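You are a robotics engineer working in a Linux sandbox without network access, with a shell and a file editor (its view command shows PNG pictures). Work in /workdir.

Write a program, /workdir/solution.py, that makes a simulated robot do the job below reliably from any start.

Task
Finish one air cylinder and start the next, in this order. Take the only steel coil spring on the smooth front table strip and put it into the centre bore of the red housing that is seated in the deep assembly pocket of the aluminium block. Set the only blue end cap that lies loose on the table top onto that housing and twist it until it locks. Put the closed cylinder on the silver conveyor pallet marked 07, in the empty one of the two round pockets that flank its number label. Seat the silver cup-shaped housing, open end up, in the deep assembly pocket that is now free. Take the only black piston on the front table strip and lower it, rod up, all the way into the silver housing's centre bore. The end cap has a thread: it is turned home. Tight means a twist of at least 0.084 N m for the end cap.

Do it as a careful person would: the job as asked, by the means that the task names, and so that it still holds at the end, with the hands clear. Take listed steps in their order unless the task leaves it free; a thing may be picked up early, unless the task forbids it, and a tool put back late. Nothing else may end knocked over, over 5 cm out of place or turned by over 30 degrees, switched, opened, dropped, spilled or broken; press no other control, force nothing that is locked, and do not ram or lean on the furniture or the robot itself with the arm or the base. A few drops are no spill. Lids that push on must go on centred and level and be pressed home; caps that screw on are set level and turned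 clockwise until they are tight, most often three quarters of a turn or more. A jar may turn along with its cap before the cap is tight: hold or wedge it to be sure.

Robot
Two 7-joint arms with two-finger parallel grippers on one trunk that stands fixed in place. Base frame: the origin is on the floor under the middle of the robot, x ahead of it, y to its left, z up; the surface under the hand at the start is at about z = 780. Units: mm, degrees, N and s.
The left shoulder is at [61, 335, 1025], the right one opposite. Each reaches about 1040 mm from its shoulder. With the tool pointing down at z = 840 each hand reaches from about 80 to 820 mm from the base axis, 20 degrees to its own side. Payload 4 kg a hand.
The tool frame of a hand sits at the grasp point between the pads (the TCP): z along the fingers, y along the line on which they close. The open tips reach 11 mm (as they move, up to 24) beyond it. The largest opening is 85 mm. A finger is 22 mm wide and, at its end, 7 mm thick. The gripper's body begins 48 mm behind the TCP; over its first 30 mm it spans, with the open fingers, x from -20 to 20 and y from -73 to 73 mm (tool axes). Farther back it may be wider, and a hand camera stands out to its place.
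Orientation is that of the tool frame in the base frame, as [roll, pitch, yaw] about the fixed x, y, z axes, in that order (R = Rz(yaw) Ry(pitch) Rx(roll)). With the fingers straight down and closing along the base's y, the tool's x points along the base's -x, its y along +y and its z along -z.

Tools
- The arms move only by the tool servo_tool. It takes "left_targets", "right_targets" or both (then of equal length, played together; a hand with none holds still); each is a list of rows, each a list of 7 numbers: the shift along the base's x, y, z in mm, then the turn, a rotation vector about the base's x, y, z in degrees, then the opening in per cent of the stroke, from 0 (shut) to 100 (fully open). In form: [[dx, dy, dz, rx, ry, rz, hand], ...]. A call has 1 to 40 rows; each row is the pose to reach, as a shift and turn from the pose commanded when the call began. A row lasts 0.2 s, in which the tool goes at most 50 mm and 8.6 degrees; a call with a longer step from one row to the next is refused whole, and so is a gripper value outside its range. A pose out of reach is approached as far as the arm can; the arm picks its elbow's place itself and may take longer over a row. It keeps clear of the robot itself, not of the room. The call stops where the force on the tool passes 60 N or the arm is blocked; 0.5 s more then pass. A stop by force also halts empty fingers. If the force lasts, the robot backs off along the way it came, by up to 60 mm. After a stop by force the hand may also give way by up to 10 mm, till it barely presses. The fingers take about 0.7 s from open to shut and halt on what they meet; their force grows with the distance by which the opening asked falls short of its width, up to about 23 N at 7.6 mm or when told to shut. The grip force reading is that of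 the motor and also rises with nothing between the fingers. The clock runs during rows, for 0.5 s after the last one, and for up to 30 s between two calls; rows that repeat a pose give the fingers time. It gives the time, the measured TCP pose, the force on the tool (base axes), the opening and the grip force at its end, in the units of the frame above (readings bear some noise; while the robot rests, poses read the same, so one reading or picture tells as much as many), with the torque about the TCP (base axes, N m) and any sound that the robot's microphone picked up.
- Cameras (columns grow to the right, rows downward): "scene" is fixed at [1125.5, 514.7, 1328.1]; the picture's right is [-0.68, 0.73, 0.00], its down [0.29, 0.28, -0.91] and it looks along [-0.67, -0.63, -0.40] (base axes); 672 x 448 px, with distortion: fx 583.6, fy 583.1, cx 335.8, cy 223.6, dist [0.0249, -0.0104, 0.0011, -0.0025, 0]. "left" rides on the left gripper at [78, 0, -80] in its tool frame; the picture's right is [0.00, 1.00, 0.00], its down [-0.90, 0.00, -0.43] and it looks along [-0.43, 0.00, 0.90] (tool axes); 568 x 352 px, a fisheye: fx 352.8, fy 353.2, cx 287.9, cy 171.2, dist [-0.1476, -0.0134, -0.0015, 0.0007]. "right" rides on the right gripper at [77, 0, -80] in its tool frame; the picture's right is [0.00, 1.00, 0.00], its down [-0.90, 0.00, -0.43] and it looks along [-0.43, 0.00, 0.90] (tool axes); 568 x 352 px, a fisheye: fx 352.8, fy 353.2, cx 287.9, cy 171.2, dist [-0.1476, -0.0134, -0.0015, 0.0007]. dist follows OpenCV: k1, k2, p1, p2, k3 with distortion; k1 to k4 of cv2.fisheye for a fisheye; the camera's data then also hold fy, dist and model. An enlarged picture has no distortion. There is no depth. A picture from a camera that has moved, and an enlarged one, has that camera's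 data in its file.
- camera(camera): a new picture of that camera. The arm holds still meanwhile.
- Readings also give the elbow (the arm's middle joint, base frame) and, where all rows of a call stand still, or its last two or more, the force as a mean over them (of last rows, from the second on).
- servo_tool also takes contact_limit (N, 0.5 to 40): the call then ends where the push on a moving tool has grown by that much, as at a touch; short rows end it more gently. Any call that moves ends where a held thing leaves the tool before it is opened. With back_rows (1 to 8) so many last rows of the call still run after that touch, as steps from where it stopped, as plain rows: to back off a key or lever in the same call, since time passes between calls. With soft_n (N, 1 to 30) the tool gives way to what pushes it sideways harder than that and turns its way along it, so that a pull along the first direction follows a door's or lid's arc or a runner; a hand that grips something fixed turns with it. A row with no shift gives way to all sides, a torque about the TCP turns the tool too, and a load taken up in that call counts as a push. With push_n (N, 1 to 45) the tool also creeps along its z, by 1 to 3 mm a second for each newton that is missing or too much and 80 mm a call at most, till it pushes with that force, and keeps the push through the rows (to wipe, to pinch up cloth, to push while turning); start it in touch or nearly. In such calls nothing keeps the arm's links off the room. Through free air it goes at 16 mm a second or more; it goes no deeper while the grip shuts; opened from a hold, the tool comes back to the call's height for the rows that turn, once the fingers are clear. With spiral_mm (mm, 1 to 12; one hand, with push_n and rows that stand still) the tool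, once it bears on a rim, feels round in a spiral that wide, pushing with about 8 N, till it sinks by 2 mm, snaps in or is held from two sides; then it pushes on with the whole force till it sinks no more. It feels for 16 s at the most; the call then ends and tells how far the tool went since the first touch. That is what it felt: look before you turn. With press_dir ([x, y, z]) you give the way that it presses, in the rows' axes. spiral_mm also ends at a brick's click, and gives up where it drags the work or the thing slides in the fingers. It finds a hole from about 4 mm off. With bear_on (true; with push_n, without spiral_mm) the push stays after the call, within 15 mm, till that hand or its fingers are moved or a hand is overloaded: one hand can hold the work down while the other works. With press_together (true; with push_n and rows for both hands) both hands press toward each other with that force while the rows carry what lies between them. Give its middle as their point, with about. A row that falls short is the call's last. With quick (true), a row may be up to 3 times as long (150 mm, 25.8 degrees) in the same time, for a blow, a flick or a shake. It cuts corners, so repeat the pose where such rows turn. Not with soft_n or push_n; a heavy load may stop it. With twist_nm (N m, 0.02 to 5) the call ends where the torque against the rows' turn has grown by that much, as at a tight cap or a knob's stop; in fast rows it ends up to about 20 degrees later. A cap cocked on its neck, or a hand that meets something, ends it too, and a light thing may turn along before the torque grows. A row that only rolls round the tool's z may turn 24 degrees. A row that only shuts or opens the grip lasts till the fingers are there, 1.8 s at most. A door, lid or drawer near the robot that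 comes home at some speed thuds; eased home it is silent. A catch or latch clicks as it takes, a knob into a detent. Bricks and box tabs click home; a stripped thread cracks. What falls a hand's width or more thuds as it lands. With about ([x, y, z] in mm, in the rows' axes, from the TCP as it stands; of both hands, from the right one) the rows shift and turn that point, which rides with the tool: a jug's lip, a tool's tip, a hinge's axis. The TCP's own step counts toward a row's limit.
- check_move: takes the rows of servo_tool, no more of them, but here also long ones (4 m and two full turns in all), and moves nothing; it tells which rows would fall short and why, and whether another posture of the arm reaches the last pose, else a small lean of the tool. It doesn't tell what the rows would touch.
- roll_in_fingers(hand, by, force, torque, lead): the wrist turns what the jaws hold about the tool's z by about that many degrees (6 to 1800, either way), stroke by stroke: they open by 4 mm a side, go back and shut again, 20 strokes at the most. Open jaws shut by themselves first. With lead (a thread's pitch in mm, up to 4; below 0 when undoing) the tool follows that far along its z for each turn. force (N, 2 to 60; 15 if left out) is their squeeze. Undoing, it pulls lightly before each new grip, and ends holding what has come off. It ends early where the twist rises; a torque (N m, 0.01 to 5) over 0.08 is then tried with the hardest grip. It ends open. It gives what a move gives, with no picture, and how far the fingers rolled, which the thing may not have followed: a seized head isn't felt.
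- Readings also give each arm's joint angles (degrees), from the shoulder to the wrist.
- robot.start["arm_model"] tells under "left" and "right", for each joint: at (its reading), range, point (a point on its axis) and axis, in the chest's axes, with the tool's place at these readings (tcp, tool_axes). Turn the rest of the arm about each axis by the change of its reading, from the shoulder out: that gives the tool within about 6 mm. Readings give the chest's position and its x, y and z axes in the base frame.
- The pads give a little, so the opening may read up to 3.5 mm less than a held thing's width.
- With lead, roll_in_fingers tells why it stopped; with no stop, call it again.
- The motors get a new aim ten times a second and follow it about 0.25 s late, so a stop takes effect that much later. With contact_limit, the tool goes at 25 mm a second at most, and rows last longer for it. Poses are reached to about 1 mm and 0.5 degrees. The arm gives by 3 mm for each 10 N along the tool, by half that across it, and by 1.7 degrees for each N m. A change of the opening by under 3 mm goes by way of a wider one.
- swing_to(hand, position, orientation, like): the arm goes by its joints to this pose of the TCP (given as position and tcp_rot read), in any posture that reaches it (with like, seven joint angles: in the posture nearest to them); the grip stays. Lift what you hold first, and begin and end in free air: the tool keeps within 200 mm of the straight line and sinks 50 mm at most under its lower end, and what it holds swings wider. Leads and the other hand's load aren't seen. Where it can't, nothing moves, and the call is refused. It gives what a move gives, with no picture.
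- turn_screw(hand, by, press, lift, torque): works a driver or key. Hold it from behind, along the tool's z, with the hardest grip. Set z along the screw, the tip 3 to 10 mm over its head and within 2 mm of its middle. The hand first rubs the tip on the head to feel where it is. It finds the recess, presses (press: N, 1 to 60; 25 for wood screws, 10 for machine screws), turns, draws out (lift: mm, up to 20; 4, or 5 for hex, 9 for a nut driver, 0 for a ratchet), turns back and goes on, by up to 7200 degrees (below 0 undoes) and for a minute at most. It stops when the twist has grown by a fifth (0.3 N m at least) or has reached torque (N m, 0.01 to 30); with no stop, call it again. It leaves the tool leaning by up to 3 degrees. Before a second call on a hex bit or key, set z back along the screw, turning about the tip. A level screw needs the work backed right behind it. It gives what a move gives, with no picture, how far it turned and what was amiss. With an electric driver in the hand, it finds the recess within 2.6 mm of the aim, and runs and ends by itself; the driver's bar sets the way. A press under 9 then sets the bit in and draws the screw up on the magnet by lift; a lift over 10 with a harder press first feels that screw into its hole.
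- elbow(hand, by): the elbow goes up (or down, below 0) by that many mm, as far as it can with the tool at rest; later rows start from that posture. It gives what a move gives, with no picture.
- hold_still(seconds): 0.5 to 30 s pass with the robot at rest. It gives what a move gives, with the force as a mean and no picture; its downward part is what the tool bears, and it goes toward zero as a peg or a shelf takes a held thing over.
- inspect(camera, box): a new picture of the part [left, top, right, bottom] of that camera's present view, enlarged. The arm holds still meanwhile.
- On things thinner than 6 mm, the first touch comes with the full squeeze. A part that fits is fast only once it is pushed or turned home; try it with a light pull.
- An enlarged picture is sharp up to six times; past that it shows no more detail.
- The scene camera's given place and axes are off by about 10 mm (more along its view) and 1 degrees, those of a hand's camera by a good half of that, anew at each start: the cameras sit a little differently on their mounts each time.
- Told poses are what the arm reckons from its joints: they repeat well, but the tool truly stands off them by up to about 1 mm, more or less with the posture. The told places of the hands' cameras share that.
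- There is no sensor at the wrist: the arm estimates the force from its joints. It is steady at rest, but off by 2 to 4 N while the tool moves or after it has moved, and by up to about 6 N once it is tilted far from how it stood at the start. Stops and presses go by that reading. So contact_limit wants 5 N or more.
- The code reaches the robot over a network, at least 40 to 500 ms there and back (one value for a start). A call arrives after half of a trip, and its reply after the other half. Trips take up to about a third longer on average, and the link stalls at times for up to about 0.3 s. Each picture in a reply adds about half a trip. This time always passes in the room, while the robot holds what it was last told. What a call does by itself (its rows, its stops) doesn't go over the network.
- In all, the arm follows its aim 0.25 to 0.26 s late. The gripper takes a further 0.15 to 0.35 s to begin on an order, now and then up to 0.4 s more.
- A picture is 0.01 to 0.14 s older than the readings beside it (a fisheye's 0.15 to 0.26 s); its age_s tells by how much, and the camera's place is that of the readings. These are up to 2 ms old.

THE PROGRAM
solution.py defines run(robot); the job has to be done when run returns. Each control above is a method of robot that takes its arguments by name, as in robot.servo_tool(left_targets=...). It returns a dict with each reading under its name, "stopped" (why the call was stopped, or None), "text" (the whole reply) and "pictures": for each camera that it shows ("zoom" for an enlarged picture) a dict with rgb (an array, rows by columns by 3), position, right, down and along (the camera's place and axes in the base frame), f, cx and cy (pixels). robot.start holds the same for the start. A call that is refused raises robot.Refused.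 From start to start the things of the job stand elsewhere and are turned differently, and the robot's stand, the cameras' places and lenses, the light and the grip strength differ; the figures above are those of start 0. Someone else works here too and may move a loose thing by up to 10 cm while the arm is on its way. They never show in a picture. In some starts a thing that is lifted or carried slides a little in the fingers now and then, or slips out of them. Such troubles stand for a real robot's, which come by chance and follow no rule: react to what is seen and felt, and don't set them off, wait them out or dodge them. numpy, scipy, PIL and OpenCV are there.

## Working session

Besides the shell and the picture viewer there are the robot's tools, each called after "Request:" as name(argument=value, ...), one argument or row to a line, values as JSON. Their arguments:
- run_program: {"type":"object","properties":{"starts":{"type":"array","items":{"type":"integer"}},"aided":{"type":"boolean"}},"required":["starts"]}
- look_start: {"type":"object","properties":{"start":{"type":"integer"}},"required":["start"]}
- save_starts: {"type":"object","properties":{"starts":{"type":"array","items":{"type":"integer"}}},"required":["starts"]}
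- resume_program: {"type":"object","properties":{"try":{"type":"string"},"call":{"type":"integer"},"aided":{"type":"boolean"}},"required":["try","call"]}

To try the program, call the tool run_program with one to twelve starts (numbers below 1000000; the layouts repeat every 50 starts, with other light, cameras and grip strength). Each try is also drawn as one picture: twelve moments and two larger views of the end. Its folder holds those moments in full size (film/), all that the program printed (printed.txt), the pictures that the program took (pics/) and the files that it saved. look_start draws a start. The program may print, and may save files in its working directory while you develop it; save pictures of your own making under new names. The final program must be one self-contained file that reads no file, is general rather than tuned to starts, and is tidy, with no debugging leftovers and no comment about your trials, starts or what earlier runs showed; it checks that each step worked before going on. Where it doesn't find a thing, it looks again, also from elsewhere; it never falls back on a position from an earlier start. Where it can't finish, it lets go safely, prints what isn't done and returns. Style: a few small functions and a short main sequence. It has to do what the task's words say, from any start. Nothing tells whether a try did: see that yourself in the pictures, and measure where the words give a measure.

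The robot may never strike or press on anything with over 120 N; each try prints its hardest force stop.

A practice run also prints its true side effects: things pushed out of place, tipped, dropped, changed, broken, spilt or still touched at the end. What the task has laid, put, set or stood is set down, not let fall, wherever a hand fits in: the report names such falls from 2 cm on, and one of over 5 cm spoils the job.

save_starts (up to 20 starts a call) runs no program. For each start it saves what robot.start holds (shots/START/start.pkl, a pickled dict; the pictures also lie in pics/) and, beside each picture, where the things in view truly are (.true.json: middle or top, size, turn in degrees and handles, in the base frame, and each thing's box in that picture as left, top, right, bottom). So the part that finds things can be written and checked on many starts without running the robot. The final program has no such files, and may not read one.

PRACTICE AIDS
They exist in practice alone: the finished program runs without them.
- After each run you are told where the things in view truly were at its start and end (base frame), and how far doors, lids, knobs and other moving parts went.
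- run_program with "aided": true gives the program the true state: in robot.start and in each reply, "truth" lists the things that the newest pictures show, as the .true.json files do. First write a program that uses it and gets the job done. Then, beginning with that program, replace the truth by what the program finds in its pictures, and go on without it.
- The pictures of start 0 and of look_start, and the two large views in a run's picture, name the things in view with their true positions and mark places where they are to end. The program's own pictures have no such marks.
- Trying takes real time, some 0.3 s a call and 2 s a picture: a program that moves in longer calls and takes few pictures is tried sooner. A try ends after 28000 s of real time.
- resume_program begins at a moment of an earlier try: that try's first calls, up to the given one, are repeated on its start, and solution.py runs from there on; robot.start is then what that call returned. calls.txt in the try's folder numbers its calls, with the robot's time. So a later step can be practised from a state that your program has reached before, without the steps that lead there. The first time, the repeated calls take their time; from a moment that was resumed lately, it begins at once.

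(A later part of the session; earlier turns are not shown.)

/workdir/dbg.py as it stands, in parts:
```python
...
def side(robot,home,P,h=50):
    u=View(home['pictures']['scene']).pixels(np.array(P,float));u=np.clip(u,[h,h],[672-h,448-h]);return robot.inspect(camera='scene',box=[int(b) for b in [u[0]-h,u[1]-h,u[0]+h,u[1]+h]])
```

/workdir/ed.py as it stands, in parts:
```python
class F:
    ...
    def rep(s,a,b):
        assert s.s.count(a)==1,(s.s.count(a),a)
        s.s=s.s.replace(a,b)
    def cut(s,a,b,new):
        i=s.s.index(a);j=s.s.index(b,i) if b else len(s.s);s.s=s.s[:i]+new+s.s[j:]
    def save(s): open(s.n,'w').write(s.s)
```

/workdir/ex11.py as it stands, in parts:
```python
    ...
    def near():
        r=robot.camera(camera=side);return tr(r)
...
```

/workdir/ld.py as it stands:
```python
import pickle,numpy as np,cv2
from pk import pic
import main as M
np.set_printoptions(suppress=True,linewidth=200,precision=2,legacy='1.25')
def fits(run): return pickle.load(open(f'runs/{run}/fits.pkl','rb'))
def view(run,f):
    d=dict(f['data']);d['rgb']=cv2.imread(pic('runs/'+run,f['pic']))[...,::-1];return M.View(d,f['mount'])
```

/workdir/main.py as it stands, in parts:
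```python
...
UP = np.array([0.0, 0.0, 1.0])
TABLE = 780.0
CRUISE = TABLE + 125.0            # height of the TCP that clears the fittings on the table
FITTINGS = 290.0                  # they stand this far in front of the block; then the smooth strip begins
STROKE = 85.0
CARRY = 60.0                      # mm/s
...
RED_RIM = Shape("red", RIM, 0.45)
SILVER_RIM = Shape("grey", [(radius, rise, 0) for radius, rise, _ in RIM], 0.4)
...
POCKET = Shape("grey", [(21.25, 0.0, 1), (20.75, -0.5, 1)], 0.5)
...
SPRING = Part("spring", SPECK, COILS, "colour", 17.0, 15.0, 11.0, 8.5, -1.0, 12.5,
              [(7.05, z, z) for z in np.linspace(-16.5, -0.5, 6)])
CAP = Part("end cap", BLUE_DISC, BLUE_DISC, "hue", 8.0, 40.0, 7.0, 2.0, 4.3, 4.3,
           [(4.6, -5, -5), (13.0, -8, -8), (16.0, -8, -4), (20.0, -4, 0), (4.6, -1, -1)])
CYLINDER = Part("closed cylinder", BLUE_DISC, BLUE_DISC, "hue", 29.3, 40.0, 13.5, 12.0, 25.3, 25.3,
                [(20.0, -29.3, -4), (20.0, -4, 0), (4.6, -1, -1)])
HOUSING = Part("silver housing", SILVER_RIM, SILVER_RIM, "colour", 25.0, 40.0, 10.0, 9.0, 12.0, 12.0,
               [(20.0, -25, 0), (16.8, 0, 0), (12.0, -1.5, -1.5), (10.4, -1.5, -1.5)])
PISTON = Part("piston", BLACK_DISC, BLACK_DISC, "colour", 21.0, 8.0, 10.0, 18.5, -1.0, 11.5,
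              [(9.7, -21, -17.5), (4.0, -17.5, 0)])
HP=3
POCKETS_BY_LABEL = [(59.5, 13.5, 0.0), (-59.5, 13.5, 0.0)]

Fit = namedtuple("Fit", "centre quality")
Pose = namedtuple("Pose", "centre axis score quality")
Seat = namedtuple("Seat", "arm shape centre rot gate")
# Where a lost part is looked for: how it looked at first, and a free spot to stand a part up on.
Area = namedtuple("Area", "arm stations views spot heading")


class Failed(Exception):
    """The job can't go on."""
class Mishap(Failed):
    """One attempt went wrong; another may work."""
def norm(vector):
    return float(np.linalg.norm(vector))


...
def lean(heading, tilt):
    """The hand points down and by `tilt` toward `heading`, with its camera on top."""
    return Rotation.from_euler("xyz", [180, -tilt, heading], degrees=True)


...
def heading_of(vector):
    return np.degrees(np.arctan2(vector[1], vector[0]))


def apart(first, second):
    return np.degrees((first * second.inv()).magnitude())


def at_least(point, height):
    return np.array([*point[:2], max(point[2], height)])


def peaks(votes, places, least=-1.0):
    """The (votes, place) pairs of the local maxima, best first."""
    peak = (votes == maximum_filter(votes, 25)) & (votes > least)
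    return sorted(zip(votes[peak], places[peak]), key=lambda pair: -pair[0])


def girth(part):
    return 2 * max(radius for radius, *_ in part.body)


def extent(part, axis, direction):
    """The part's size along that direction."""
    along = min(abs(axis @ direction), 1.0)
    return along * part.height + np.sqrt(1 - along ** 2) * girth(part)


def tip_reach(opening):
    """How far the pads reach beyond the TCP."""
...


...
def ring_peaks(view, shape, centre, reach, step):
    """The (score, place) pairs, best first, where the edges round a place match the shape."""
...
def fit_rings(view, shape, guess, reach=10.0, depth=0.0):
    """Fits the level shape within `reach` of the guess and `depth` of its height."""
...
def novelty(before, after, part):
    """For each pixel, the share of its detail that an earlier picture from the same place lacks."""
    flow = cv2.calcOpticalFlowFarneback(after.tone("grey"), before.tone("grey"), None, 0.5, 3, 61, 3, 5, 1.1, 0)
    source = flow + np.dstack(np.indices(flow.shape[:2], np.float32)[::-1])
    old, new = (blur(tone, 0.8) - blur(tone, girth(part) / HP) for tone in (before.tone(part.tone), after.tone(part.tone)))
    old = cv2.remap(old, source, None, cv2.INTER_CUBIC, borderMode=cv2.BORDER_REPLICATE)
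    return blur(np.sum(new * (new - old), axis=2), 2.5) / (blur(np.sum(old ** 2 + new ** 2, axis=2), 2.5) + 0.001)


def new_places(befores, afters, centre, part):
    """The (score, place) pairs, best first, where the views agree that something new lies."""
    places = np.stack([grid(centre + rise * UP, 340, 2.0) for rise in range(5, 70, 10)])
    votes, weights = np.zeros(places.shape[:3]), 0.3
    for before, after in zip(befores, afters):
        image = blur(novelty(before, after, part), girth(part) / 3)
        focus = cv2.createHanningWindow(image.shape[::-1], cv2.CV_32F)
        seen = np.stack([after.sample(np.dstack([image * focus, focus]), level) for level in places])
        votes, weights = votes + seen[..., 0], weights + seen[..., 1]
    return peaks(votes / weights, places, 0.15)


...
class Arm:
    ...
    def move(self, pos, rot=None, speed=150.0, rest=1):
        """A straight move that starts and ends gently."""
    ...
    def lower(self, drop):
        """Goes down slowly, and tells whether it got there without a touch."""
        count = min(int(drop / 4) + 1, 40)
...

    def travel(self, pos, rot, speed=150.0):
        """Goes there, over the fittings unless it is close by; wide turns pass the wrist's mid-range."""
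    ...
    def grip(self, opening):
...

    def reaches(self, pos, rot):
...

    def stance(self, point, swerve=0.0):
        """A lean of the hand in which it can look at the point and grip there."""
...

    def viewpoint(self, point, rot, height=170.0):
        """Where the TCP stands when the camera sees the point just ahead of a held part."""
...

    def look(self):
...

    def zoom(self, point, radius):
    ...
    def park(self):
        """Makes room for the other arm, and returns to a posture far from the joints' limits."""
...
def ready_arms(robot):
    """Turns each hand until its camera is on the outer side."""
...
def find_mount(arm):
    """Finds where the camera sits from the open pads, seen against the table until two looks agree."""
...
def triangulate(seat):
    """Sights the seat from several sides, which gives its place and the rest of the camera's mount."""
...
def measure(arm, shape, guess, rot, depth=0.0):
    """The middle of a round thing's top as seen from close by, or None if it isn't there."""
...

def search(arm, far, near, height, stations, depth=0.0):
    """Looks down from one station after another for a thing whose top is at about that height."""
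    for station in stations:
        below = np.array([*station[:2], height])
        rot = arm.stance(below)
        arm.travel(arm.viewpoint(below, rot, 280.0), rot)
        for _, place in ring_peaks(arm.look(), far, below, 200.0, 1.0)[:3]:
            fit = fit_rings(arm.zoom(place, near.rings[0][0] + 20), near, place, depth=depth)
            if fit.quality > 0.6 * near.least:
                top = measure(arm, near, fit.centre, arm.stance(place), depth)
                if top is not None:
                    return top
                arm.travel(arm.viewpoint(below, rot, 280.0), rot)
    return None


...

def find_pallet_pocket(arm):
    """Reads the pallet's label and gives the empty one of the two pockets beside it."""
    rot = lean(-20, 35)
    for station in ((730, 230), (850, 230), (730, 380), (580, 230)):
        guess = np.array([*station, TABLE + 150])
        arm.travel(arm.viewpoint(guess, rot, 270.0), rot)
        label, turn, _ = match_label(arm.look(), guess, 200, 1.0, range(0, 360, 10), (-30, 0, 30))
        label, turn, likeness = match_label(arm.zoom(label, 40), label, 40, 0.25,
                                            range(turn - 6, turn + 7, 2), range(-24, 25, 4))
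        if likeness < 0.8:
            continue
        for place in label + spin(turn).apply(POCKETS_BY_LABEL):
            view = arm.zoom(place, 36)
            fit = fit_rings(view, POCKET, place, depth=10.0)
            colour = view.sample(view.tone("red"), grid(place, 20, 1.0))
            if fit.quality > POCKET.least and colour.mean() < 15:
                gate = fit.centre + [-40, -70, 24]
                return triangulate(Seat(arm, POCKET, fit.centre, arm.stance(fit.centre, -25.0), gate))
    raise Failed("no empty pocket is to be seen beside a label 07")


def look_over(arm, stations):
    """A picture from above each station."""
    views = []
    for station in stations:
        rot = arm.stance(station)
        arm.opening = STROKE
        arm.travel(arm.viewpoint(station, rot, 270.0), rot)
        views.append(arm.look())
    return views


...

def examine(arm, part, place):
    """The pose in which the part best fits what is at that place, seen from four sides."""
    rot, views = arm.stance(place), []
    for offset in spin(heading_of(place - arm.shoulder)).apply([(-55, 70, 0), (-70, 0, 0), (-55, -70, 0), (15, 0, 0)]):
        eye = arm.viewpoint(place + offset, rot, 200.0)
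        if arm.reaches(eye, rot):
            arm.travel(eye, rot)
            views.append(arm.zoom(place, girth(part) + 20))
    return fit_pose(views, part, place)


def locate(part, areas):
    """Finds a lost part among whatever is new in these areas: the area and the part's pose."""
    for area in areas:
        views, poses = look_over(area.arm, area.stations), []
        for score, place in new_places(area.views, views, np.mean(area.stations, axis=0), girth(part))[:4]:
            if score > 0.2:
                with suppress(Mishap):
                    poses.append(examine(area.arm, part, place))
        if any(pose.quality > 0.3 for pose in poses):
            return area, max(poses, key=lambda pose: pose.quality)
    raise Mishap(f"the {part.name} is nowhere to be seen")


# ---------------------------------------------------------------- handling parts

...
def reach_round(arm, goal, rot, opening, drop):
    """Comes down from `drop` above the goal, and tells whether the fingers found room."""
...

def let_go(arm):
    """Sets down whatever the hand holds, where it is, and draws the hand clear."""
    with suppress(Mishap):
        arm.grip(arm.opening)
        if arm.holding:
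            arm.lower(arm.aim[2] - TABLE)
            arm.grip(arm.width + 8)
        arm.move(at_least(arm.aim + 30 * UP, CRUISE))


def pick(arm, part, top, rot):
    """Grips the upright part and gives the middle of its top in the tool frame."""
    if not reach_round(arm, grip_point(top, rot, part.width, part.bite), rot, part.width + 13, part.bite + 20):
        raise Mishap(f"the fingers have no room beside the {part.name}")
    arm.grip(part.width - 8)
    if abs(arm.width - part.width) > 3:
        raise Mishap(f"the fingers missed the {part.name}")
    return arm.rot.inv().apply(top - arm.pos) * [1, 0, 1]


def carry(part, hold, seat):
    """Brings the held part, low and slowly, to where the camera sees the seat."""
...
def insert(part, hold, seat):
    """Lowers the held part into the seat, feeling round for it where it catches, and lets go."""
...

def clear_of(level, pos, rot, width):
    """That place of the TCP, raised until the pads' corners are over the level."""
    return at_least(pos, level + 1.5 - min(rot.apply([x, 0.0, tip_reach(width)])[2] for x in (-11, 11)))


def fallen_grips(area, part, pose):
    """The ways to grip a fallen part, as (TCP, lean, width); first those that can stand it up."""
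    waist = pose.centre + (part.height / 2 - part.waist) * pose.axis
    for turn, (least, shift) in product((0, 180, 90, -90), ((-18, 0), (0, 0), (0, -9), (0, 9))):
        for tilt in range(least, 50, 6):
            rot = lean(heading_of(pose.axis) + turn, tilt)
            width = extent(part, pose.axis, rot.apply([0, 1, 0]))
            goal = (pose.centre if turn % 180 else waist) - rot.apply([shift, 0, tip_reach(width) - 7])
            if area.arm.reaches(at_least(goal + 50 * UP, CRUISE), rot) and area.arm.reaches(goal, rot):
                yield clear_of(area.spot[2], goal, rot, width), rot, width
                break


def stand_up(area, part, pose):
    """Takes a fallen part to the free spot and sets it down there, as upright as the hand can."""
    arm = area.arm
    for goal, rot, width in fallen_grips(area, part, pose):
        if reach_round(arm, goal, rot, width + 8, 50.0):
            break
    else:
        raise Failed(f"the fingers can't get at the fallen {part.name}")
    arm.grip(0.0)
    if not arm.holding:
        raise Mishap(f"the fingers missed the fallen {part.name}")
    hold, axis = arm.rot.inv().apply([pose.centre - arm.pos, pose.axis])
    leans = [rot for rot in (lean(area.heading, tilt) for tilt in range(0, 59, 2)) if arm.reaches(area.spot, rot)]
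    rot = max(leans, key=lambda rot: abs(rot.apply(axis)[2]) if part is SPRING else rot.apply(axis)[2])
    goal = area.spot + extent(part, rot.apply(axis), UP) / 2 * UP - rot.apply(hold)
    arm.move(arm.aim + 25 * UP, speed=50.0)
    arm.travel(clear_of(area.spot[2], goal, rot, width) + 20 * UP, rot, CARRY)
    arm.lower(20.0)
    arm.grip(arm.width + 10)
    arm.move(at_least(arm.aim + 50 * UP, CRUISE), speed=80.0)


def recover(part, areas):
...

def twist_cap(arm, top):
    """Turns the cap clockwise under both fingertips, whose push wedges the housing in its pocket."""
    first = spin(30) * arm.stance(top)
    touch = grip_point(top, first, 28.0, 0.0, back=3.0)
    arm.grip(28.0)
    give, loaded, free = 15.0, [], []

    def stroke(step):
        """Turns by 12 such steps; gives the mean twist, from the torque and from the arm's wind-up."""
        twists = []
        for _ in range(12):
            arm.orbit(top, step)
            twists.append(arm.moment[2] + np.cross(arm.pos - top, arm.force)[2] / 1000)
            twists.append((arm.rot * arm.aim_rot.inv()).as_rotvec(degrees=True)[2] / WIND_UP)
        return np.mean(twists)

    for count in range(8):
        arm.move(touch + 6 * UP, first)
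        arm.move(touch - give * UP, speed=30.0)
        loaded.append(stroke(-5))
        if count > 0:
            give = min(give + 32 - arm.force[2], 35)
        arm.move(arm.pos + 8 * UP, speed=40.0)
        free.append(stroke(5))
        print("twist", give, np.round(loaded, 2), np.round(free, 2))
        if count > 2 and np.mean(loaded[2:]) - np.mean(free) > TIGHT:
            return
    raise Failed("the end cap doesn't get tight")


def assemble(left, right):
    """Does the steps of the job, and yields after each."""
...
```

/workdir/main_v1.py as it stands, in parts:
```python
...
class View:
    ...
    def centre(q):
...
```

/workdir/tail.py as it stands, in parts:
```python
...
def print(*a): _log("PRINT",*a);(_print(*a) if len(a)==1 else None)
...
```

```bash
cd /workdir && cat tail.py drops.py ed.py ov.py; cat pk.py; ls; ls runs | tail -30
```

```text
# ======== debug hooks
import pickle, traceback
np.set_printoptions(suppress=True, linewidth=200, legacy='1.25')
_LOG=[];_FITS=[];_S={'n':0,'pic':0}
def _log(*a): _LOG.append(f"[{_S['n']} t{_S.get('t',0):.0f}] "+' '.join(str(x) for x in a))
def _nm(shape): return next((k for k,v in globals().items() if v is shape and k.isupper()),shape.tone)
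_print=print
def print(*a): _log("PRINT",*a);(_print(*a) if len(a)==1 else None)
_fit=fit_rings
def fit_rings(view,shape,guess,*a,**k):
    f=_fit(view,shape,guess,*a,**k);st=[s.name for s in traceback.extract_stack() if not s.name.startswith(('_','<'))][-3:-1]
    _log('  fit#%d'%len(_FITS),'/'.join(st),_nm(shape),'pic',_S['pic'],f.centre.round(1),'d',(f.centre-guess).round(1),'q %.2f'%f.quality)
    _FITS.append(dict(data={k:v for k,v in view.data.items() if k!='rgb'},pic=_S['pic'],mount=view.mount,shape=_nm(shape),guess=guess,a=a,k=k,fit=tuple(f),by=st,truth=_S.get('truth')));return f
_vi=View.__init__
def _v(self,data,mount): _vi(self,data,mount);self.mount=mount
View.__init__=_v
def _near(p,r=60):
    return ['%s %d,%d,%d y%d t%d'%(t['name'][:3],*t['centre'],t['yaw'],t['tilt']) for t in _S.get('truth') or [] if 'centre' in t and 'tilt' in t and t['name'] in('coil spring','end cap','cylinder housing','piston') and norm((np.array(t['centre'])-p)[:2])<r]
def _wrap(name):
    f=getattr(Arm,name)
    def _w(self,*a,**k):
        r=f(self,*a,**k);_log('   ',name,a if name!='settle' else (self.pos-a[0]).round(1),'' if r is None else r,'pos',self.pos,'err',(self.pos-self.aim).round(1),'F',self.force,'w',self.width,_near(self.pos,30) if name!='settle' else '');return r
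    setattr(Arm,name,_w)
for _n in('lower','grip'): _wrap(_n)
_NM={'spring':'coil spring','end cap':'end cap','piston':'piston'}
def _true(part,p):
    c=[t for t in _S.get('truth') or [] if t['name']==_NM.get(part.name,'cylinder housing')]
    return min(c,key=lambda t:norm(np.array(t['centre'])-p)) if c else None
_POSES=[];_NEW=[]
def _wrapf(name):
    f=globals()[name]
    def _w(*a,**k):
        if name not in('fit_pose','new_places','reach_round'): _log(name,*[x.name for x in a if isinstance(x,Part)],*[x.side for x in a if isinstance(x,Arm)])
        r=f(*a,**k)
        if name=='triangulate': _log('  mount',a[0].arm.mount.round(2),r.centre.round(1))
        if name=='carry':
            A=a[2].arm;c=A.pos+A.rot.apply(a[1])-(a[0].height/2+2.15*(a[0] is CYLINDER))*UP;t=_true(a[0],c)
            if t: _log('  slide',a[0].name,(t['centre']-c).round(1),'tilt',t['tilt'])
        if name=='reach_round': _log('  reach_round',a[1].round(1),a[2].as_euler('xyz',degrees=True).round(),r,a[0].pos)
        if name=='fit_pose':
            t=_true(a[1],r.centre);_log('  pose#%d'%len(_POSES),r.centre.round(1),'tilt %.0f head %.0f score %.1f q %.2f'%(np.degrees(np.arccos(r.axis[2])),heading_of(r.axis),r.score,r.quality),t and (t['centre'],t['tilt']))
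            _POSES.append(dict(views=[(v.data,v.mount) for v in a[0]],part=a[1].name,guess=a[2],truth=t))
        if name=='new_places':
            _log('  new',[(round(float(x),2),p.round()) for x,p in r[:4]]);_NEW.append(([(v.data,v.mount) for v in a[0]],[(v.data,v.mount) for v in a[1]],*a[2:]))
        return r
    globals()[name]=_w
for _n in('find_mount','triangulate','find_part','find_red_housing','find_pallet_pocket','pick','carry','insert','twist_cap','recover','stand_up','fit_pose','new_places','reach_round','let_go'):
    if _n in globals(): _wrapf(_n)
class _Robot:
    def __init__(s,r): s.r=r;s.start=r.start;s.Refused=r.Refused
    def __getattr__(s,n):
        def _c(**k):
            r=getattr(s.r,n)(**k);_S['n']+=1;_S['t']=r.get('time_s',_S.get('t',0))
            if r.get('pictures'): _S['pic']=_S['n']
            if r.get('truth'): _S['truth']=r['truth']
            x=[l for l in r['text'].split('\n') if not l.startswith(('left_','right_','chest','time'))]
            if n=='servo_tool' and (r['stopped'] or 'spiral_mm' in k or any(w in r['text'] for w in('sound','reach','thud','click'))): _log('  !!',[l[:90] for l in x if 'joints allow' not in l],r['left_position'],r['right_position'])
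            return r
        return _c
_run=run
def run(robot):
    robot=_Robot(robot)
    try: _run(robot)
    except Exception as e: _log(traceback.format_exc());print(repr(e)[:90])
    open('log.txt','w').write('\n'.join(_LOG)+'\n');pickle.dump(_FITS,open('fits.pkl','wb'))
    if _POSES or _NEW: pickle.dump((_POSES,_NEW),open('poses.pkl','wb'))

# ---- data collection: drop every part somewhere along its way, then look for it
def assemble(left, right):
    rng=np.random.default_rng(int(abs(right.first_pos.sum()*10)))
    find_mount(right)
    rim = find_red_housing(right)
    over_table = [(x, way * 75) for way in (1, -1) for x in (-50, -170, -290, -410)[::-way]]
    table = survey(right, np.array([*rim.centre[:2], TABLE]), over_table + [(-400, -260)], 70)
    for part in (SPRING,HOUSING,PISTON,CAP):
        top=find_part(right,part)
        if top is None: continue
        try:
            pick(right,part,top,right.aim_rot);right.move(right.aim+80*UP)
            right.move(np.array([rim.centre[0]-rng.uniform(40,300),rim.centre[1]+rng.uniform(-30,10),right.aim[2]+5]),lean(rng.uniform(-10,30),rng.uniform(25,55)))
            right.grip(part.width+10)
        except Mishap: let_go(right)
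        right.move(at_least(right.aim,CRUISE))
    seen={};lk=right.look
    def look():
        v=lk();seen.update({(t['name'],*(np.array(t['centre'])//6)):t for t in _S['truth'] if 'centre' in t});return v
    right.look=look;views=look_over(right,table.stations);B=rim.centre
    for part in (SPRING,HOUSING,PISTON,CAP):
        c=[np.array(t['centre']) for t in seen.values() if t['name']==_NM.get(part.name,'cylinder housing') and 25<norm((t['centre']-B)[:2]) and t['centre'][0]<B[0]+20 and 770<t['centre'][2]<900]
        if not c: print(f'no {part.name}');continue
        P=new_places(table.views,views,np.mean(table.stations,axis=0),girth(part))[:8]
        k=min(range(8),key=lambda k:norm(P[k][1]-c[0]));_log('CAND',part.name,k,round(float(P[k][0]),2),(P[k][1]-c[0]).round(),(c[0]-B*[1,1,0]).round())
        with suppress(Mishap): examine(right,part,P[k][1] if norm(P[k][1]-c[0])<22 else c[0]+[4,-4,4])
    yield
class F:
    def __init__(s,n): s.n=n;s.s=open(n).read()
    def rep(s,a,b):
        assert s.s.count(a)==1,(s.s.count(a),a)
        s.s=s.s.replace(a,b)
    def cut(s,a,b,new):
        i=s.s.index(a);j=s.s.index(b,i) if b else len(s.s);s.s=s.s[:i]+new+s.s[j:]
    def save(s): open(s.n,'w').write(s.s)
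from ld import *
import glob,sys
def load(pat):
    out=[]
    for f in sorted(glob.glob(f'runs/{pat}/poses.pkl')):
        for k,p in enumerate(pickle.load(open(f,'rb'))[0]):
            p['id']=f.split('/')[1].replace('_start',':')+'#%d'%k;p['V']=[M.View(*v) for v in p['views']];p['P']=next(x for x in (M.SPRING,M.CAP,M.HOUSING,M.PISTON,M.CYLINDER) if x.name==p['part']);out.append(p)
    return out
def overlay(p,pose,k=1,size=190):
    v=p['V'][k];im=np.float32(v.data['rgb'][...,::-1]);im=np.uint8(np.clip(im*110/im.mean(),0,255));sh=size/im.shape[0];im=cv2.resize(im,(size,size),interpolation=cv2.INTER_AREA)
    if pose is not None:
        s=M.sketch(v,p['P'],pose.centre,pose.axis,sh,size);c=v.pixels(pose.centre)*sh
        s=cv2.warpAffine(s,np.float32([[1,0,c[0]-size],[0,1,c[1]-size]]),(size,size))[...,None]*.6;im=np.uint8(im*(1-s)+s*[0,255,0])
    return cv2.putText(np.ascontiguousarray(im),p['id']+(' %.2f'%pose.quality if pose else ''),(2,12),0,.4,(0,255,255))
def sheet(ims,cols=8):
    ims=ims+[0*ims[0]]*(-len(ims)%cols);cv2.imwrite('v/a.png',np.vstack([np.hstack(ims[i:i+cols]) for i in range(0,len(ims),cols)]))
def one(p): return M.fit_pose(p['V'],p['P'],p['guess'])
if __name__=='__main__':
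    from multiprocessing import Pool
    cv2.setNumThreads(1)
    D=sorted(load(sys.argv[1]),key=lambda p:p['part'])
    with Pool(2) as P: R=P.map(one,D)
    sheet([overlay(p,r) for p,r in zip(D,R)])
import glob,sys,re,os
def pic(run,n):
    calls=[l.split() for l in open(f'{run}/calls.txt')];k=sum(c[3] in('inspect','camera') for c in calls[:n])
    return sorted((f for f in glob.glob(f'{run}/pics/*.png') if not os.path.basename(f).startswith('000_')),key=lambda f:int(os.path.basename(f).split('_')[0]))[k-1]
if __name__=='__main__':
    from mont import mont
    fs=[pic('runs/%s_start%s'%tuple(a.split(':')[:2]),int(n)) for a in sys.argv[3:] for n in a.split(':')[2].split(',')]
    mont(fs,'v/a.png',int(sys.argv[1]),float(sys.argv[2]))
base.py
cal.py
dbg.py
drops.py
ed.py
ex1.py
ex10.py
ex11.py
ex12.py
ex2.py
ex3.py
ex4.py
ex5.py
ex6.py
ex7.py
ex8.py
ex9.py
exc.py
hm.npz
hm.py
ld.py
lib.py
lst.py
lst2.py
main.py
main_v1.py
mont.py
ov.py
pics
pk.py
runs
shots
solution.py
start0
t1.py
t10.py
t2.py
t3.py
t4.py
t5.py
t6.py
t7.py
t8.py
t9.py
tail.py
tw.py
v
019_start6
019_start7
019_start8
019_start9
020_start6
021_start6
022_start0
022_start1
022_start11
022_start4
022_start5
022_start7
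022_start8
022_start9
023_start5
024_start1
025_start7
026_start7
027_start7
028_start1
028_start13
028_start2
028_start3
028_start5
028_start6
028_start7
028_start8
029_start8
030_start8
031_start8
```

```bash
cd /workdir && cp main.py main_v2.py && cat > e1.py <<'EOF'
from ed import F
f=F('main.py')
f.rep("HP=3\n","")
f.rep("girth(part) / HP","girth(part) / 6")
f.rep('''# Where a lost part is looked for: how it looked at first, and a free spot to stand a part up on.
Area = namedtuple("Area", "arm stations views spot heading")''','''# Where a lost part is looked for: a free spot to stand it up on, and how the area looked before.
Area = namedtuple("Area", "arm stations spot heading views", defaults=[None])''')
f.rep('''def apart(first, second):''','''def slant_of(vector):
    return np.degrees(np.arctan2(norm(vector[:2]), vector[2]))


def apart(first, second):''')
f.cut("def look_over(arm, stations):","def examine(",'''def lay_out(arm, origin, offsets, spot, heading):
    """The area that is seen from stations at these offsets."""
    return Area(arm, [origin + [x, y, 0.0] for x, y in offsets], origin + [*spot, 0.0], heading)


def look_over(area):
    """A picture from above each station."""
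    arm, views = area.arm, []
    for station in area.stations:
        rot = arm.stance(station)
        arm.opening = STROKE
        arm.travel(arm.viewpoint(station, rot, 270.0), rot)
        views.append(arm.look())
    return views


''')
f.cut("def locate(part, areas):","# ---------------------------------------------------------------- handling parts",'''def locate(part, areas, origin):
    """Finds a lost part among what is new in these areas, else where it stood: the area and its pose."""
    for area in areas[::-1]:
        news = new_places(area.views, look_over(area), np.mean(area.stations, axis=0), part)[:4]
        places = sorted((place for _, place in news), key=lambda place: norm((place - origin)[:2]) < 25)
        for place in places + [origin] * (area is areas[0]):
            with suppress(Mishap):
                pose = examine(area.arm, part, place)
                if pose.quality > 0.4:
                    return area, pose
    raise Mishap(f"the {part.name} is nowhere to be seen")


''')
f.rep("return peaks(votes / weights, places, 0.15)","return peaks(votes / weights, places, 0.2)")
f.cut("def let_go(arm):","def pick(",'''def withdraw(arm):
    """Sets down whatever the hand holds, where it is, and draws the hand clear."""
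    if arm.parked:
        return
    with suppress(Mishap):
        arm.grip(arm.opening)
        if arm.holding:
            arm.lower(arm.aim[2] - TABLE)
            arm.grip(arm.width + 8)
        arm.move(arm.aim + 30 * UP)
    arm.park()


''')
f.cut("def clear_of(","def twist_cap(",'''def clear_of(level, pos, rot, width):
    """That place of the TCP, raised until the pads' corners and the gripper's body are over the level."""
    corners = [(-11.0, 0.0, tip_reach(width)), (11.0, 0.0, tip_reach(width)), (-56.0, 0.0, -64.0)]
    return at_least(pos, level + 1.5 - rot.apply(corners)[:, 2].min())


def fallen_grips(area, part, pose):
    """The ways to grip a fallen part, as (TCP, lean, width); first those that can stand it up."""
    waist = pose.centre + (part.height / 2 - part.waist) * pose.axis
    overturned = slant_of(pose.axis) > 165
    heading, steepest = (area.heading, -26) if overturned else (heading_of(pose.axis), -18)
    for turn, (least, shift) in product((0, 180, 90, -90), ((steepest, 0), (0, 0), (0, -9), (0, 9))):
        for tilt in range(least, 50, 6):
            rot = lean(heading + turn, tilt)
            width = extent(part, pose.axis, rot.apply([0, 1, 0]))
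            goal = (pose.centre if turn % 180 else waist) - rot.apply([shift, 0, tip_reach(width) - 7])
            if area.arm.reaches(at_least(goal + 50 * UP, CRUISE), rot) and area.arm.reaches(goal, rot):
                yield clear_of(area.spot[2], goal, rot, width), rot, width
                break


def righting_lean(area, part, axis):
    """The lean at the free spot from which the held part tips upright, else one that lays it on its side."""
    def slant(rot):
        angle = slant_of(rot.apply(axis))
        return min(angle, 180 - angle) if part is SPRING else angle

    leans = [lean(area.heading, tilt) for tilt in range(-18, 75 if part is CAP else 61, 2)]
    leans = [rot for rot in leans if area.arm.reaches(area.spot, rot)]
    tips_up = min(map(slant, leans)) < slant_of([girth(part), 0.0, part.height]) + 3
    return min(leans, key=lambda rot: slant(rot) if tips_up else abs(slant(rot) - 90))


def stand_up(area, part, pose):
    """Takes a fallen part to the free spot and sets it down there, as upright as the hand can."""
    arm = area.arm
    for goal, rot, width in fallen_grips(area, part, pose):
        if reach_round(arm, goal, rot, width + 8, 50.0):
            break
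    else:
        raise Failed(f"the fingers can't get at the fallen {part.name}")
    arm.grip(0.0)
    if not arm.holding:
        raise Mishap(f"the fingers missed the fallen {part.name}")
    hold, axis = arm.rot.inv().apply([pose.centre - arm.pos, pose.axis])
    rot = righting_lean(area, part, axis)
    goal = area.spot + extent(part, rot.apply(axis), UP) / 2 * UP - rot.apply(hold)
    arm.move(arm.aim + 25 * UP, speed=50.0)
    arm.travel(clear_of(area.spot[2], goal, rot, width) + 20 * UP, rot, CARRY)
    arm.lower(20.0)
    arm.grip(arm.width + 10)
    arm.move(at_least(arm.aim + 50 * UP, CRUISE), speed=80.0)


def recover(part, areas, origin):
    """Finds a lost part, stands it up if it has fallen over, and gives the middle of its top."""
    for _ in range(7):
        try:
            area, pose = locate(part, areas, origin - part.height / 2 * UP)
            if slant_of(abs(pose.axis) if part is SPRING else pose.axis) < 12:
                return at_least(pose.centre + part.height / 2 * UP, TABLE + part.height)
            stand_up(area, part, pose)
        except Mishap as mishap:
            print(f"Trying again: {mishap}.")
            for area in areas:
                withdraw(area.arm)
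    raise Failed(f"the {part.name} can't be got back")


def seated(part, seat):
    """The middle of the part's top if it is home in the seat, else None."""
    goal = seat.centre + part.rise * UP
    top = measure(seat.arm, part.near, goal, seat.rot, 4.0 * (part.width > 30))
    return top if top is not None and norm((top - goal)[:2]) < 4 and top[2] - goal[2] < 2 else None


def put(part, seat, areas, stations):
    """Finds the part and takes it to its seat, again if need be, until it is home; gives its top there."""
    arm, areas = seat.arm, [area._replace(views=look_over(area)) for area in areas]
    top = origin = search(arm, part.far, part.near, stations)
    if origin is None:
        raise Failed(f"the {part.name} is nowhere to be seen")
    for swerve in (0, 70, -70, 0, 35, -35, 0):
        try:
            hold = pick(arm, part, top, arm.aim_rot)
            carry(part, hold, seat)
            insert(part, hold, seat)
        except Mishap as mishap:
            print(f"Trying again: {mishap}.")
            withdraw(arm)
        top = seated(part, seat)
        if top is not None:
            return top
        guess = recover(part, areas, origin)
        top = measure(arm, part.near, guess, arm.stance(guess, swerve))
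        top = guess if top is None else top
    raise Failed(f"the {part.name} doesn't go home")


''')
f.cut("def search(","def find_pallet_pocket(",'''def search(arm, far, near, stations, depth=0.0):
    """Looks round one station after another for a thing whose top is at about the station's height."""
    for station in np.array(stations, float):
        rot = arm.stance(station)
        arm.travel(arm.viewpoint(station, rot, 280.0), rot)
        for _, place in ring_peaks(arm.look(), far, station, 200.0, 1.0)[:3]:
            fit = fit_rings(arm.zoom(place, near.rings[0][0] + 20), near, place, depth=depth)
            if fit.quality > 0.6 * near.least:
                top = measure(arm, near, fit.centre, arm.stance(place), depth)
                if top is not None:
                    return top
                arm.travel(arm.viewpoint(station, rot, 280.0), rot)
    return None


def find_red_housing(arm):
    stations = [(x, y, TABLE + 50) for x, y in ((730, -160), (730, -320), (700, 0), (550, -160))]
    top = search(arm, RED_RIM, RED_RIM, stations, depth=10.0)
    if top is None:
        raise Failed("no red housing is to be seen in the block")
    gate = np.array([top[0] - FITTINGS, top[1] - 10, TABLE + 30])
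    return triangulate(Seat(arm, RED_RIM, top, arm.stance(top), gate))


''')
f.cut("def assemble(",None,'''def assemble(left, right):
    """Does the steps of the job, and yields after each."""
    find_mount(left)
    left.park()
    pocket = find_pallet_pocket(left)
    pallet = lay_out(left, pocket.centre, OVER_PALLET, (0, 0), -35)
    find_mount(right)
    rim = find_red_housing(right)
    table = lay_out(right, np.array([*rim.centre[:2], TABLE]), OVER_TABLE, (-360, 90), -30)

    def fetch(part, seat, stations=OVER_STRIP):
        return put(part, seat, [table], [(x, y, TABLE + part.height) for x, y in stations])

    yield fetch(SPRING, rim)
    cap = fetch(CAP, rim, OVER_FITTINGS + OVER_STRIP)
    yield twist_cap(right, cap)
    yield put(CYLINDER, pocket, [table, pallet], [cap])
    yield fetch(HOUSING, rim._replace(shape=POCKET, centre=rim.centre - HOUSING.rise * UP))
    yield fetch(PISTON, rim._replace(shape=SILVER_RIM))


def run(robot):
    steps = ["spring into the red housing", "end cap on and tight", "cylinder onto pallet 07",
             "silver housing into the block", "piston into the silver housing"]
    arms = ready_arms(robot)
    try:
        for _ in assemble(*arms):
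            steps.pop(0)
    except (Failed, robot.Refused) as reason:
        print(f"Stopped: {reason}. Not done: {'; '.join(steps)}.")
    for arm in arms:
        withdraw(arm)
''')
f.rep('''POCKETS_BY_LABEL = [(59.5, 13.5, 0.0), (-59.5, 13.5, 0.0)]
''','''
POCKETS_BY_LABEL = [(59.5, 13.5, 0.0), (-59.5, 13.5, 0.0)]
# Places to look down on: for a part in the base frame; for a lost one from the block and from the pallet's pocket.
OVER_STRIP = [(430, -130), (430, -300), (430, 0), (300, -130), (300, -300), (600, -130), (600, -300)]
OVER_FITTINGS = [(720, -220), (720, -100), (600, -220)]
OVER_TABLE = [(x, way * 75) for way in (1, -1) for x in (-50, -170, -290, -410)[::way]] + [(-400, -260)]
OVER_PALLET = [(-70, -50), (-70, 50), (0, 0)]
''')
f.save()
EOF
python3 e1.py && grep -n "let_go\|find_part\|survey" main.py; grep -n "def pick_cyl\|CYLINDER" main_v1.py | head -20
```

```text
42:CYLINDER = Part("closed cylinder", BLUE_DISC, BLUE_DISC, 40.0, 29.3, 13.5)
582:    cap = put(right, CAP, rim, CYLINDER.height - HOUSING.height)
585:    put(left, CYLINDER, pallet, CYLINDER.height - PALLET_POCKET_DEPTH, top=cap)
```

```bash
cd /workdir && cat > e2.py <<'EOF'
from ed import F
f=F('main.py')
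f.rep("-290, -410)[::way]]","-290, -410)[::-way]]")
f.rep("search(arm, part.far, part.near, stations)","search(arm, part.far, part.near, stations, 4.0 * (part is CYLINDER))")
f.save()
f=F('tail.py')
f.rep("'find_part',","'search','seated',");f.rep("'let_go')","'withdraw','look_over')")
f.save()
EOF
python3 e2.py && cat main.py tail.py > solution.py && python3 -c "import solution" && time python3 ov.py '028*'
```

```text
real	1m48.696s
user	3m25.433s
sys	0m1.102s
```

View /workdir/v/a.png

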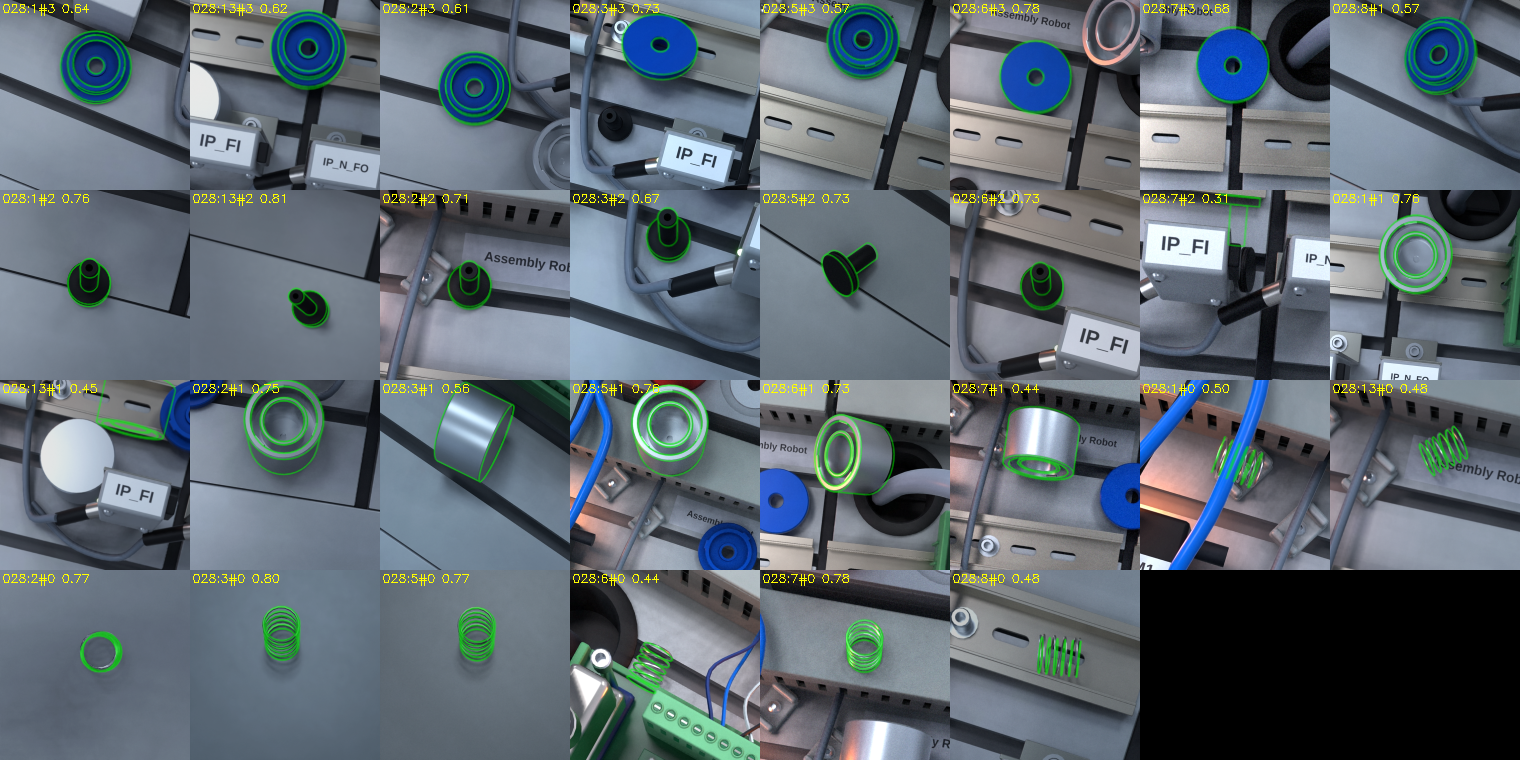

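Request:
run_program(
  starts=[1,4,9,11],
  aided=true,
)

```text
start 1: the program crashed; ended at 718 s after 472 calls; force stops 0; side effects: none; picture: runs/032_start1/film.png
truly, at the start (base frame, mm): coil spring middle [472.0, -44.0, 788.0], turned 65.0 degrees; housing in block top [844.0, -152.0, 810.0], turned -90.0 degrees; cylinder housing middle [844.0, -152.0, 819.0], turned -40.0 degrees; rear right pocket of pallet seven top [832.0, 213.0, 936.0], turned -90.0 degrees; cylinder housing middle [466.0, -136.0, 792.0], turned -121.0 degrees; deep assembly pocket top [844.0, -152.0, 807.0], turned -90.0 degrees; piston middle [462.0, -231.0, 790.0], turned -99.0 degrees; housing silver top [466.0, -136.0, 783.0], turned 128.0 degrees; cylinder housing middle [713.0, 213.0, 948.0], turned -35.0 degrees
truly, at the end (base frame, mm): housing in block top [832.0, 213.0, 939.0], turned 142.0 degrees; cylinder housing middle [832.0, 213.0, 948.0], turned -168.0 degrees; rear right pocket of pallet seven top [832.0, 213.0, 936.0], turned -90.0 degrees; cylinder housing middle [845.0, -152.0, 819.0], turned -127.0 degrees; deep assembly pocket top [844.0, -152.0, 807.0], turned -90.0 degrees; piston middle [846.0, -152.0, 820.0], turned -58.0 degrees; housing silver top [845.0, -152.0, 810.0], turned 122.0 degrees; relay middle [592.0, -473.0, 791.0], turned -87.0 degrees; capacitor middle [592.0, -548.0, 796.0], turned -87.0 degrees; cylinder housing middle [713.0, 213.0, 948.0], turned -35.0 degrees; circuit board middle [605.0, -510.0, 783.0], turned -87.0 degrees; three-pole terminal block middle [624.0, -512.0, 791.0], turned -87.0 degrees; conveyor pallet middle [765.0, 246.0, 922.0], turned -90.0 degrees; two-pole terminal block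 middle [630.0, -603.0, 787.0], turned -65.0 degrees; duct cover middle [797.0, -425.0, 809.0], turned -90.0 degrees; end cap middle [832.0, 213.0, 961.0], turned 85.0 degrees
truly, parts that move: conveyor clamp knob turns from 0 (shut) to 360 (open) degrees: 0 at the start, 0 to 0 on the way, 0 at the end; plate clamp knob turns from 0 (shut) to 360 (open) degrees: 0 at the start, 0 to 0 on the way, 0 at the end; spring slide slides from 0 (shut) to 80 (open) mm: 0 at the start, 0 to 0 on the way, 0 at the end; outer left cupboard door turns from 0 (shut) to 100 (open) degrees: 0 at the start, 0 to 0 on the way, 0 at the end
Trying again: right arm: stopped in row 2 (right hand): the held thing left the tool; the commanded pose is now the measured one.
Traceback (most recent call last):
  File "solution.py", line 928, in run
    if _POSES or _NEW: pickle.dump((_POSES,_NEW),open('poses.pkl','wb'))
                       ~~~~~~~~~~~^^^^^^^^^^^^^^^^^^^^^^^^^^^^^^^^^^^^^^
_pickle.PicklingError: Can't pickle <class '<run_path>.Part'>: import of module '<run_path>' failed

start 4: the program crashed; ended at 1587 s after 1056 calls; force stops 0; side effects: none; picture: runs/032_start4/film.png
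truly, at the start (base frame, mm): coil spring middle [420.0, 13.0, 788.0], turned -90.0 degrees; housing in block top [794.0, -102.0, 810.0], turned -90.0 degrees; cylinder housing middle [794.0, -102.0, 819.0], turned -40.0 degrees; rear right pocket of pallet seven top [782.0, 263.0, 936.0], turned -90.0 degrees; cylinder housing middle [435.0, -112.0, 792.0], turned 157.0 degrees; deep assembly pocket top [794.0, -102.0, 807.0], turned -90.0 degrees; piston middle [420.0, -187.0, 790.0], turned -90.0 degrees; housing silver top [435.0, -112.0, 783.0], turned 46.0 degrees; cylinder housing middle [663.0, 263.0, 948.0], turned -35.0 degrees
truly, at the end (base frame, mm): housing in block top [781.0, 263.0, 939.0], turned 163.0 degrees; cylinder housing middle [781.0, 263.0, 948.0], turned -147.0 degrees; rear right pocket of pallet seven top [782.0, 263.0, 936.0], turned -90.0 degrees; cylinder housing middle [709.0, -149.0, 800.0], turned -124.0 degrees; deep assembly pocket top [794.0, -102.0, 807.0], turned -90.0 degrees; piston middle [693.0, -217.0, 793.0], turned -146.0 degrees; housing silver top [701.0, -143.0, 800.0], turned 56.0 degrees; relay middle [542.0, -423.0, 791.0], turned -87.0 degrees; conveyor pallet middle [715.0, 296.0, 922.0], turned -90.0 degrees; capacitor middle [542.0, -498.0, 796.0], turned -87.0 degrees; three-pole terminal block middle [574.0, -462.0, 791.0], turned -87.0 degrees; circuit board middle [555.0, -460.0, 783.0], turned -87.0 degrees; two-pole terminal block middle [580.0, -553.0, 787.0], turned -65.0 degrees; end cap middle [781.0, 263.0, 961.0], turned 107.0 degrees; duct cover middle [747.0, -375.0, 809.0], turned -90.0 degrees; plug-in relay middle [700.0, -594.0, 803.0], turned -90.0 degrees
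truly, parts that move: conveyor clamp knob turns from 0 (shut) to 360 (open) degrees: 0 at the start, 0 to 0 on the way, 0 at the end; spring slide slides from 0 (shut) to 80 (open) mm: 0 at the start, 0 to 0 on the way, 0 at the end; plate clamp knob turns from 0 (shut) to 360 (open) degrees: 0 at the start, 0 to 0 on the way, 0 at the end; outer left cupboard door turns from 0 (shut) to 100 (open) degrees: 0 at the start, 0 to 0 on the way, 0 at the end
Trying again: right arm: stopped in row 10 (right hand): the held thing left the tool; the commanded pose is now the measured one.
Trying again: the piston is nowhere to be seen.
Trying again: the piston is nowhere to be seen.
Trying again: the piston is nowhere to be seen.
Trying again: the piston is nowhere to be seen.
Trying again: the piston is nowhere to be seen.
Trying again: the piston is nowhere to be seen.
Trying again: the piston is nowhere to be seen.
Stopped: the piston can't be got back. Not done: piston into the silver housing.
Traceback (most recent call last):
  File "solution.py", line 928, in run
    if _POSES or _NEW: pickle.dump((_POSES,_NEW),open('poses.pkl','wb'))
                       ~~~~~~~~~~~^^^^^^^^^^^^^^^^^^^^^^^^^^^^^^^^^^^^^^
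_pickle.PicklingError: Can't pickle <class '<run_path>.Part'>: import of module '<run_path>' failed

start 9: the program crashed; ended at 876 s after 589 calls; force stops 0; side effects: none; picture: runs/032_start9/film.png
truly, at the start (base frame, mm): coil spring middle [439.0, -45.0, 788.0], turned 94.0 degrees; housing in block top [794.0, -152.0, 810.0], turned -90.0 degrees; cylinder housing middle [794.0, -152.0, 819.0], turned -40.0 degrees; rear right pocket of pallet seven top [782.0, 213.0, 936.0], turned -90.0 degrees; cylinder housing middle [440.0, -136.0, 792.0], turned 167.0 degrees; deep assembly pocket top [794.0, -152.0, 807.0], turned -90.0 degrees; piston middle [423.0, -225.0, 790.0], turned -93.0 degrees; housing silver top [440.0, -136.0, 783.0], turned 56.0 degrees; cylinder housing middle [663.0, 213.0, 948.0], turned -35.0 degrees; end cap middle [687.0, -220.0, 784.0], turned -90.0 degrees; relay middle [542.0, -473.0, 791.0], turned -87.0 degrees
truly, at the end (base frame, mm): housing in block top [781.0, 213.0, 939.0], turned 163.0 degrees; cylinder housing middle [781.0, 213.0, 948.0], turned -147.0 degrees; rear right pocket of pallet seven top [782.0, 213.0, 936.0], turned -90.0 degrees; cylinder housing middle [795.0, -152.0, 819.0], turned -171.0 degrees; deep assembly pocket top [794.0, -152.0, 807.0], turned -90.0 degrees; piston middle [795.0, -152.0, 820.0], turned -21.0 degrees; housing silver top [795.0, -152.0, 810.0], turned 78.0 degrees; cylinder housing middle [663.0, 213.0, 948.0], turned -35.0 degrees; relay middle [542.0, -473.0, 791.0], turned -87.0 degrees; three-pole terminal block middle [574.0, -512.0, 791.0], turned -87.0 degrees; capacitor middle [542.0, -548.0, 796.0], turned -87.0 degrees; circuit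 board middle [555.0, -510.0, 783.0], turned -87.0 degrees; conveyor pallet middle [715.0, 246.0, 922.0], turned -90.0 degrees; two-pole terminal block middle [580.0, -603.0, 787.0], turned -65.0 degrees; duct cover middle [747.0, -425.0, 809.0], turned -90.0 degrees; end cap middle [781.0, 213.0, 961.0], turned 106.0 degrees
truly, parts that move: conveyor clamp knob turns from 0 (shut) to 360 (open) degrees: 0 at the start, 0 to 0 on the way, 0 at the end; spring slide slides from 0 (shut) to 80 (open) mm: 0 at the start, 0 to 0 on the way, 0 at the end; plate clamp knob turns from 0 (shut) to 360 (open) degrees: 0 at the start, 0 to 0 on the way, 0 at the end; outer left cupboard door turns from 0 (shut) to 100 (open) degrees: 0 at the start, 0 to 0 on the way, 0 at the end
Trying again: right arm: stopped in row 14 (right hand): the held thing left the tool; the commanded pose is now the measured one.
Trying again: right arm: stopped in row 14 (right hand): the held thing left the tool; the commanded pose is now the measured one.
Trying again: right arm: stopped in row 26 (right hand): the held thing left the tool; the commanded pose is now the measured one.
Traceback (most recent call last):
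  File "solution.py", line 928, in run
    if _POSES or _NEW: pickle.dump((_POSES,_NEW),open('poses.pkl','wb'))
                       ~~~~~~~~~~~^^^^^^^^^^^^^^^^^^^^^^^^^^^^^^^^^^^^^^
_pickle.PicklingError: Can't pickle <class '<run_path>.Part'>: import of module '<run_path>' failed

start 11: the program ran to its end; ended at 670 s after 430 calls; force stops 0; side effects: none; picture: runs/032_start11/film.png
truly, at the start (base frame, mm): coil spring middle [431.0, -63.0, 788.0], turned -117.0 degrees; housing in block top [794.0, -152.0, 810.0], turned -90.0 degrees; cylinder housing middle [794.0, -152.0, 819.0], turned -40.0 degrees; rear right pocket of pallet seven top [782.0, 213.0, 936.0], turned -90.0 degrees; cylinder housing middle [420.0, -150.0, 792.0], turned -90.0 degrees; deep assembly pocket top [794.0, -152.0, 807.0], turned -90.0 degrees; piston middle [413.0, -269.0, 790.0], turned -84.0 degrees; housing silver top [420.0, -150.0, 783.0], turned 159.0 degrees; cylinder housing middle [663.0, 213.0, 948.0], turned -35.0 degrees
truly, at the end (base frame, mm): housing in block top [781.0, 215.0, 939.0], turned 178.0 degrees; cylinder housing middle [781.0, 215.0, 948.0], turned -132.0 degrees; rear right pocket of pallet seven top [781.0, 214.0, 936.0], turned -90.0 degrees; cylinder housing middle [794.0, -153.0, 819.0], turned -63.0 degrees; deep assembly pocket top [794.0, -152.0, 807.0], turned -90.0 degrees; piston middle [794.0, -153.0, 820.0], turned -22.0 degrees; housing silver top [794.0, -153.0, 810.0], turned -174.0 degrees; cylinder housing middle [662.0, 214.0, 948.0], turned -35.0 degrees; relay middle [542.0, -473.0, 791.0], turned -87.0 degrees; three-pole terminal block middle [574.0, -512.0, 791.0], turned -87.0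 degrees; capacitor middle [542.0, -548.0, 796.0], turned -87.0 degrees; circuit board middle [555.0, -510.0, 783.0], turned -87.0 degrees; conveyor pallet middle [714.0, 247.0, 922.0], turned -90.0 degrees; two-pole terminal block middle [580.0, -603.0, 787.0], turned -65.0 degrees; duct cover middle [747.0, -424.0, 809.0], turned -90.0 degrees; end cap middle [781.0, 215.0, 961.0], turned 119.0 degrees
truly, parts that move: conveyor clamp knob turns from 0 (shut) to 360 (open) degrees: 0 at the start, 0 to 0 on the way, 0 at the end; spring slide slides from 0 (shut) to 80 (open) mm: 0 at the start, 0 to 0 on the way, 0 at the end; plate clamp knob turns from 0 (shut) to 360 (open) degrees: 0 at the start, 0 to 0 on the way, 0 at the end; outer left cupboard door turns from 0 (shut) to 100 (open) degrees: 0 at the start, 0 to 0 on the way, 0 at the end
```

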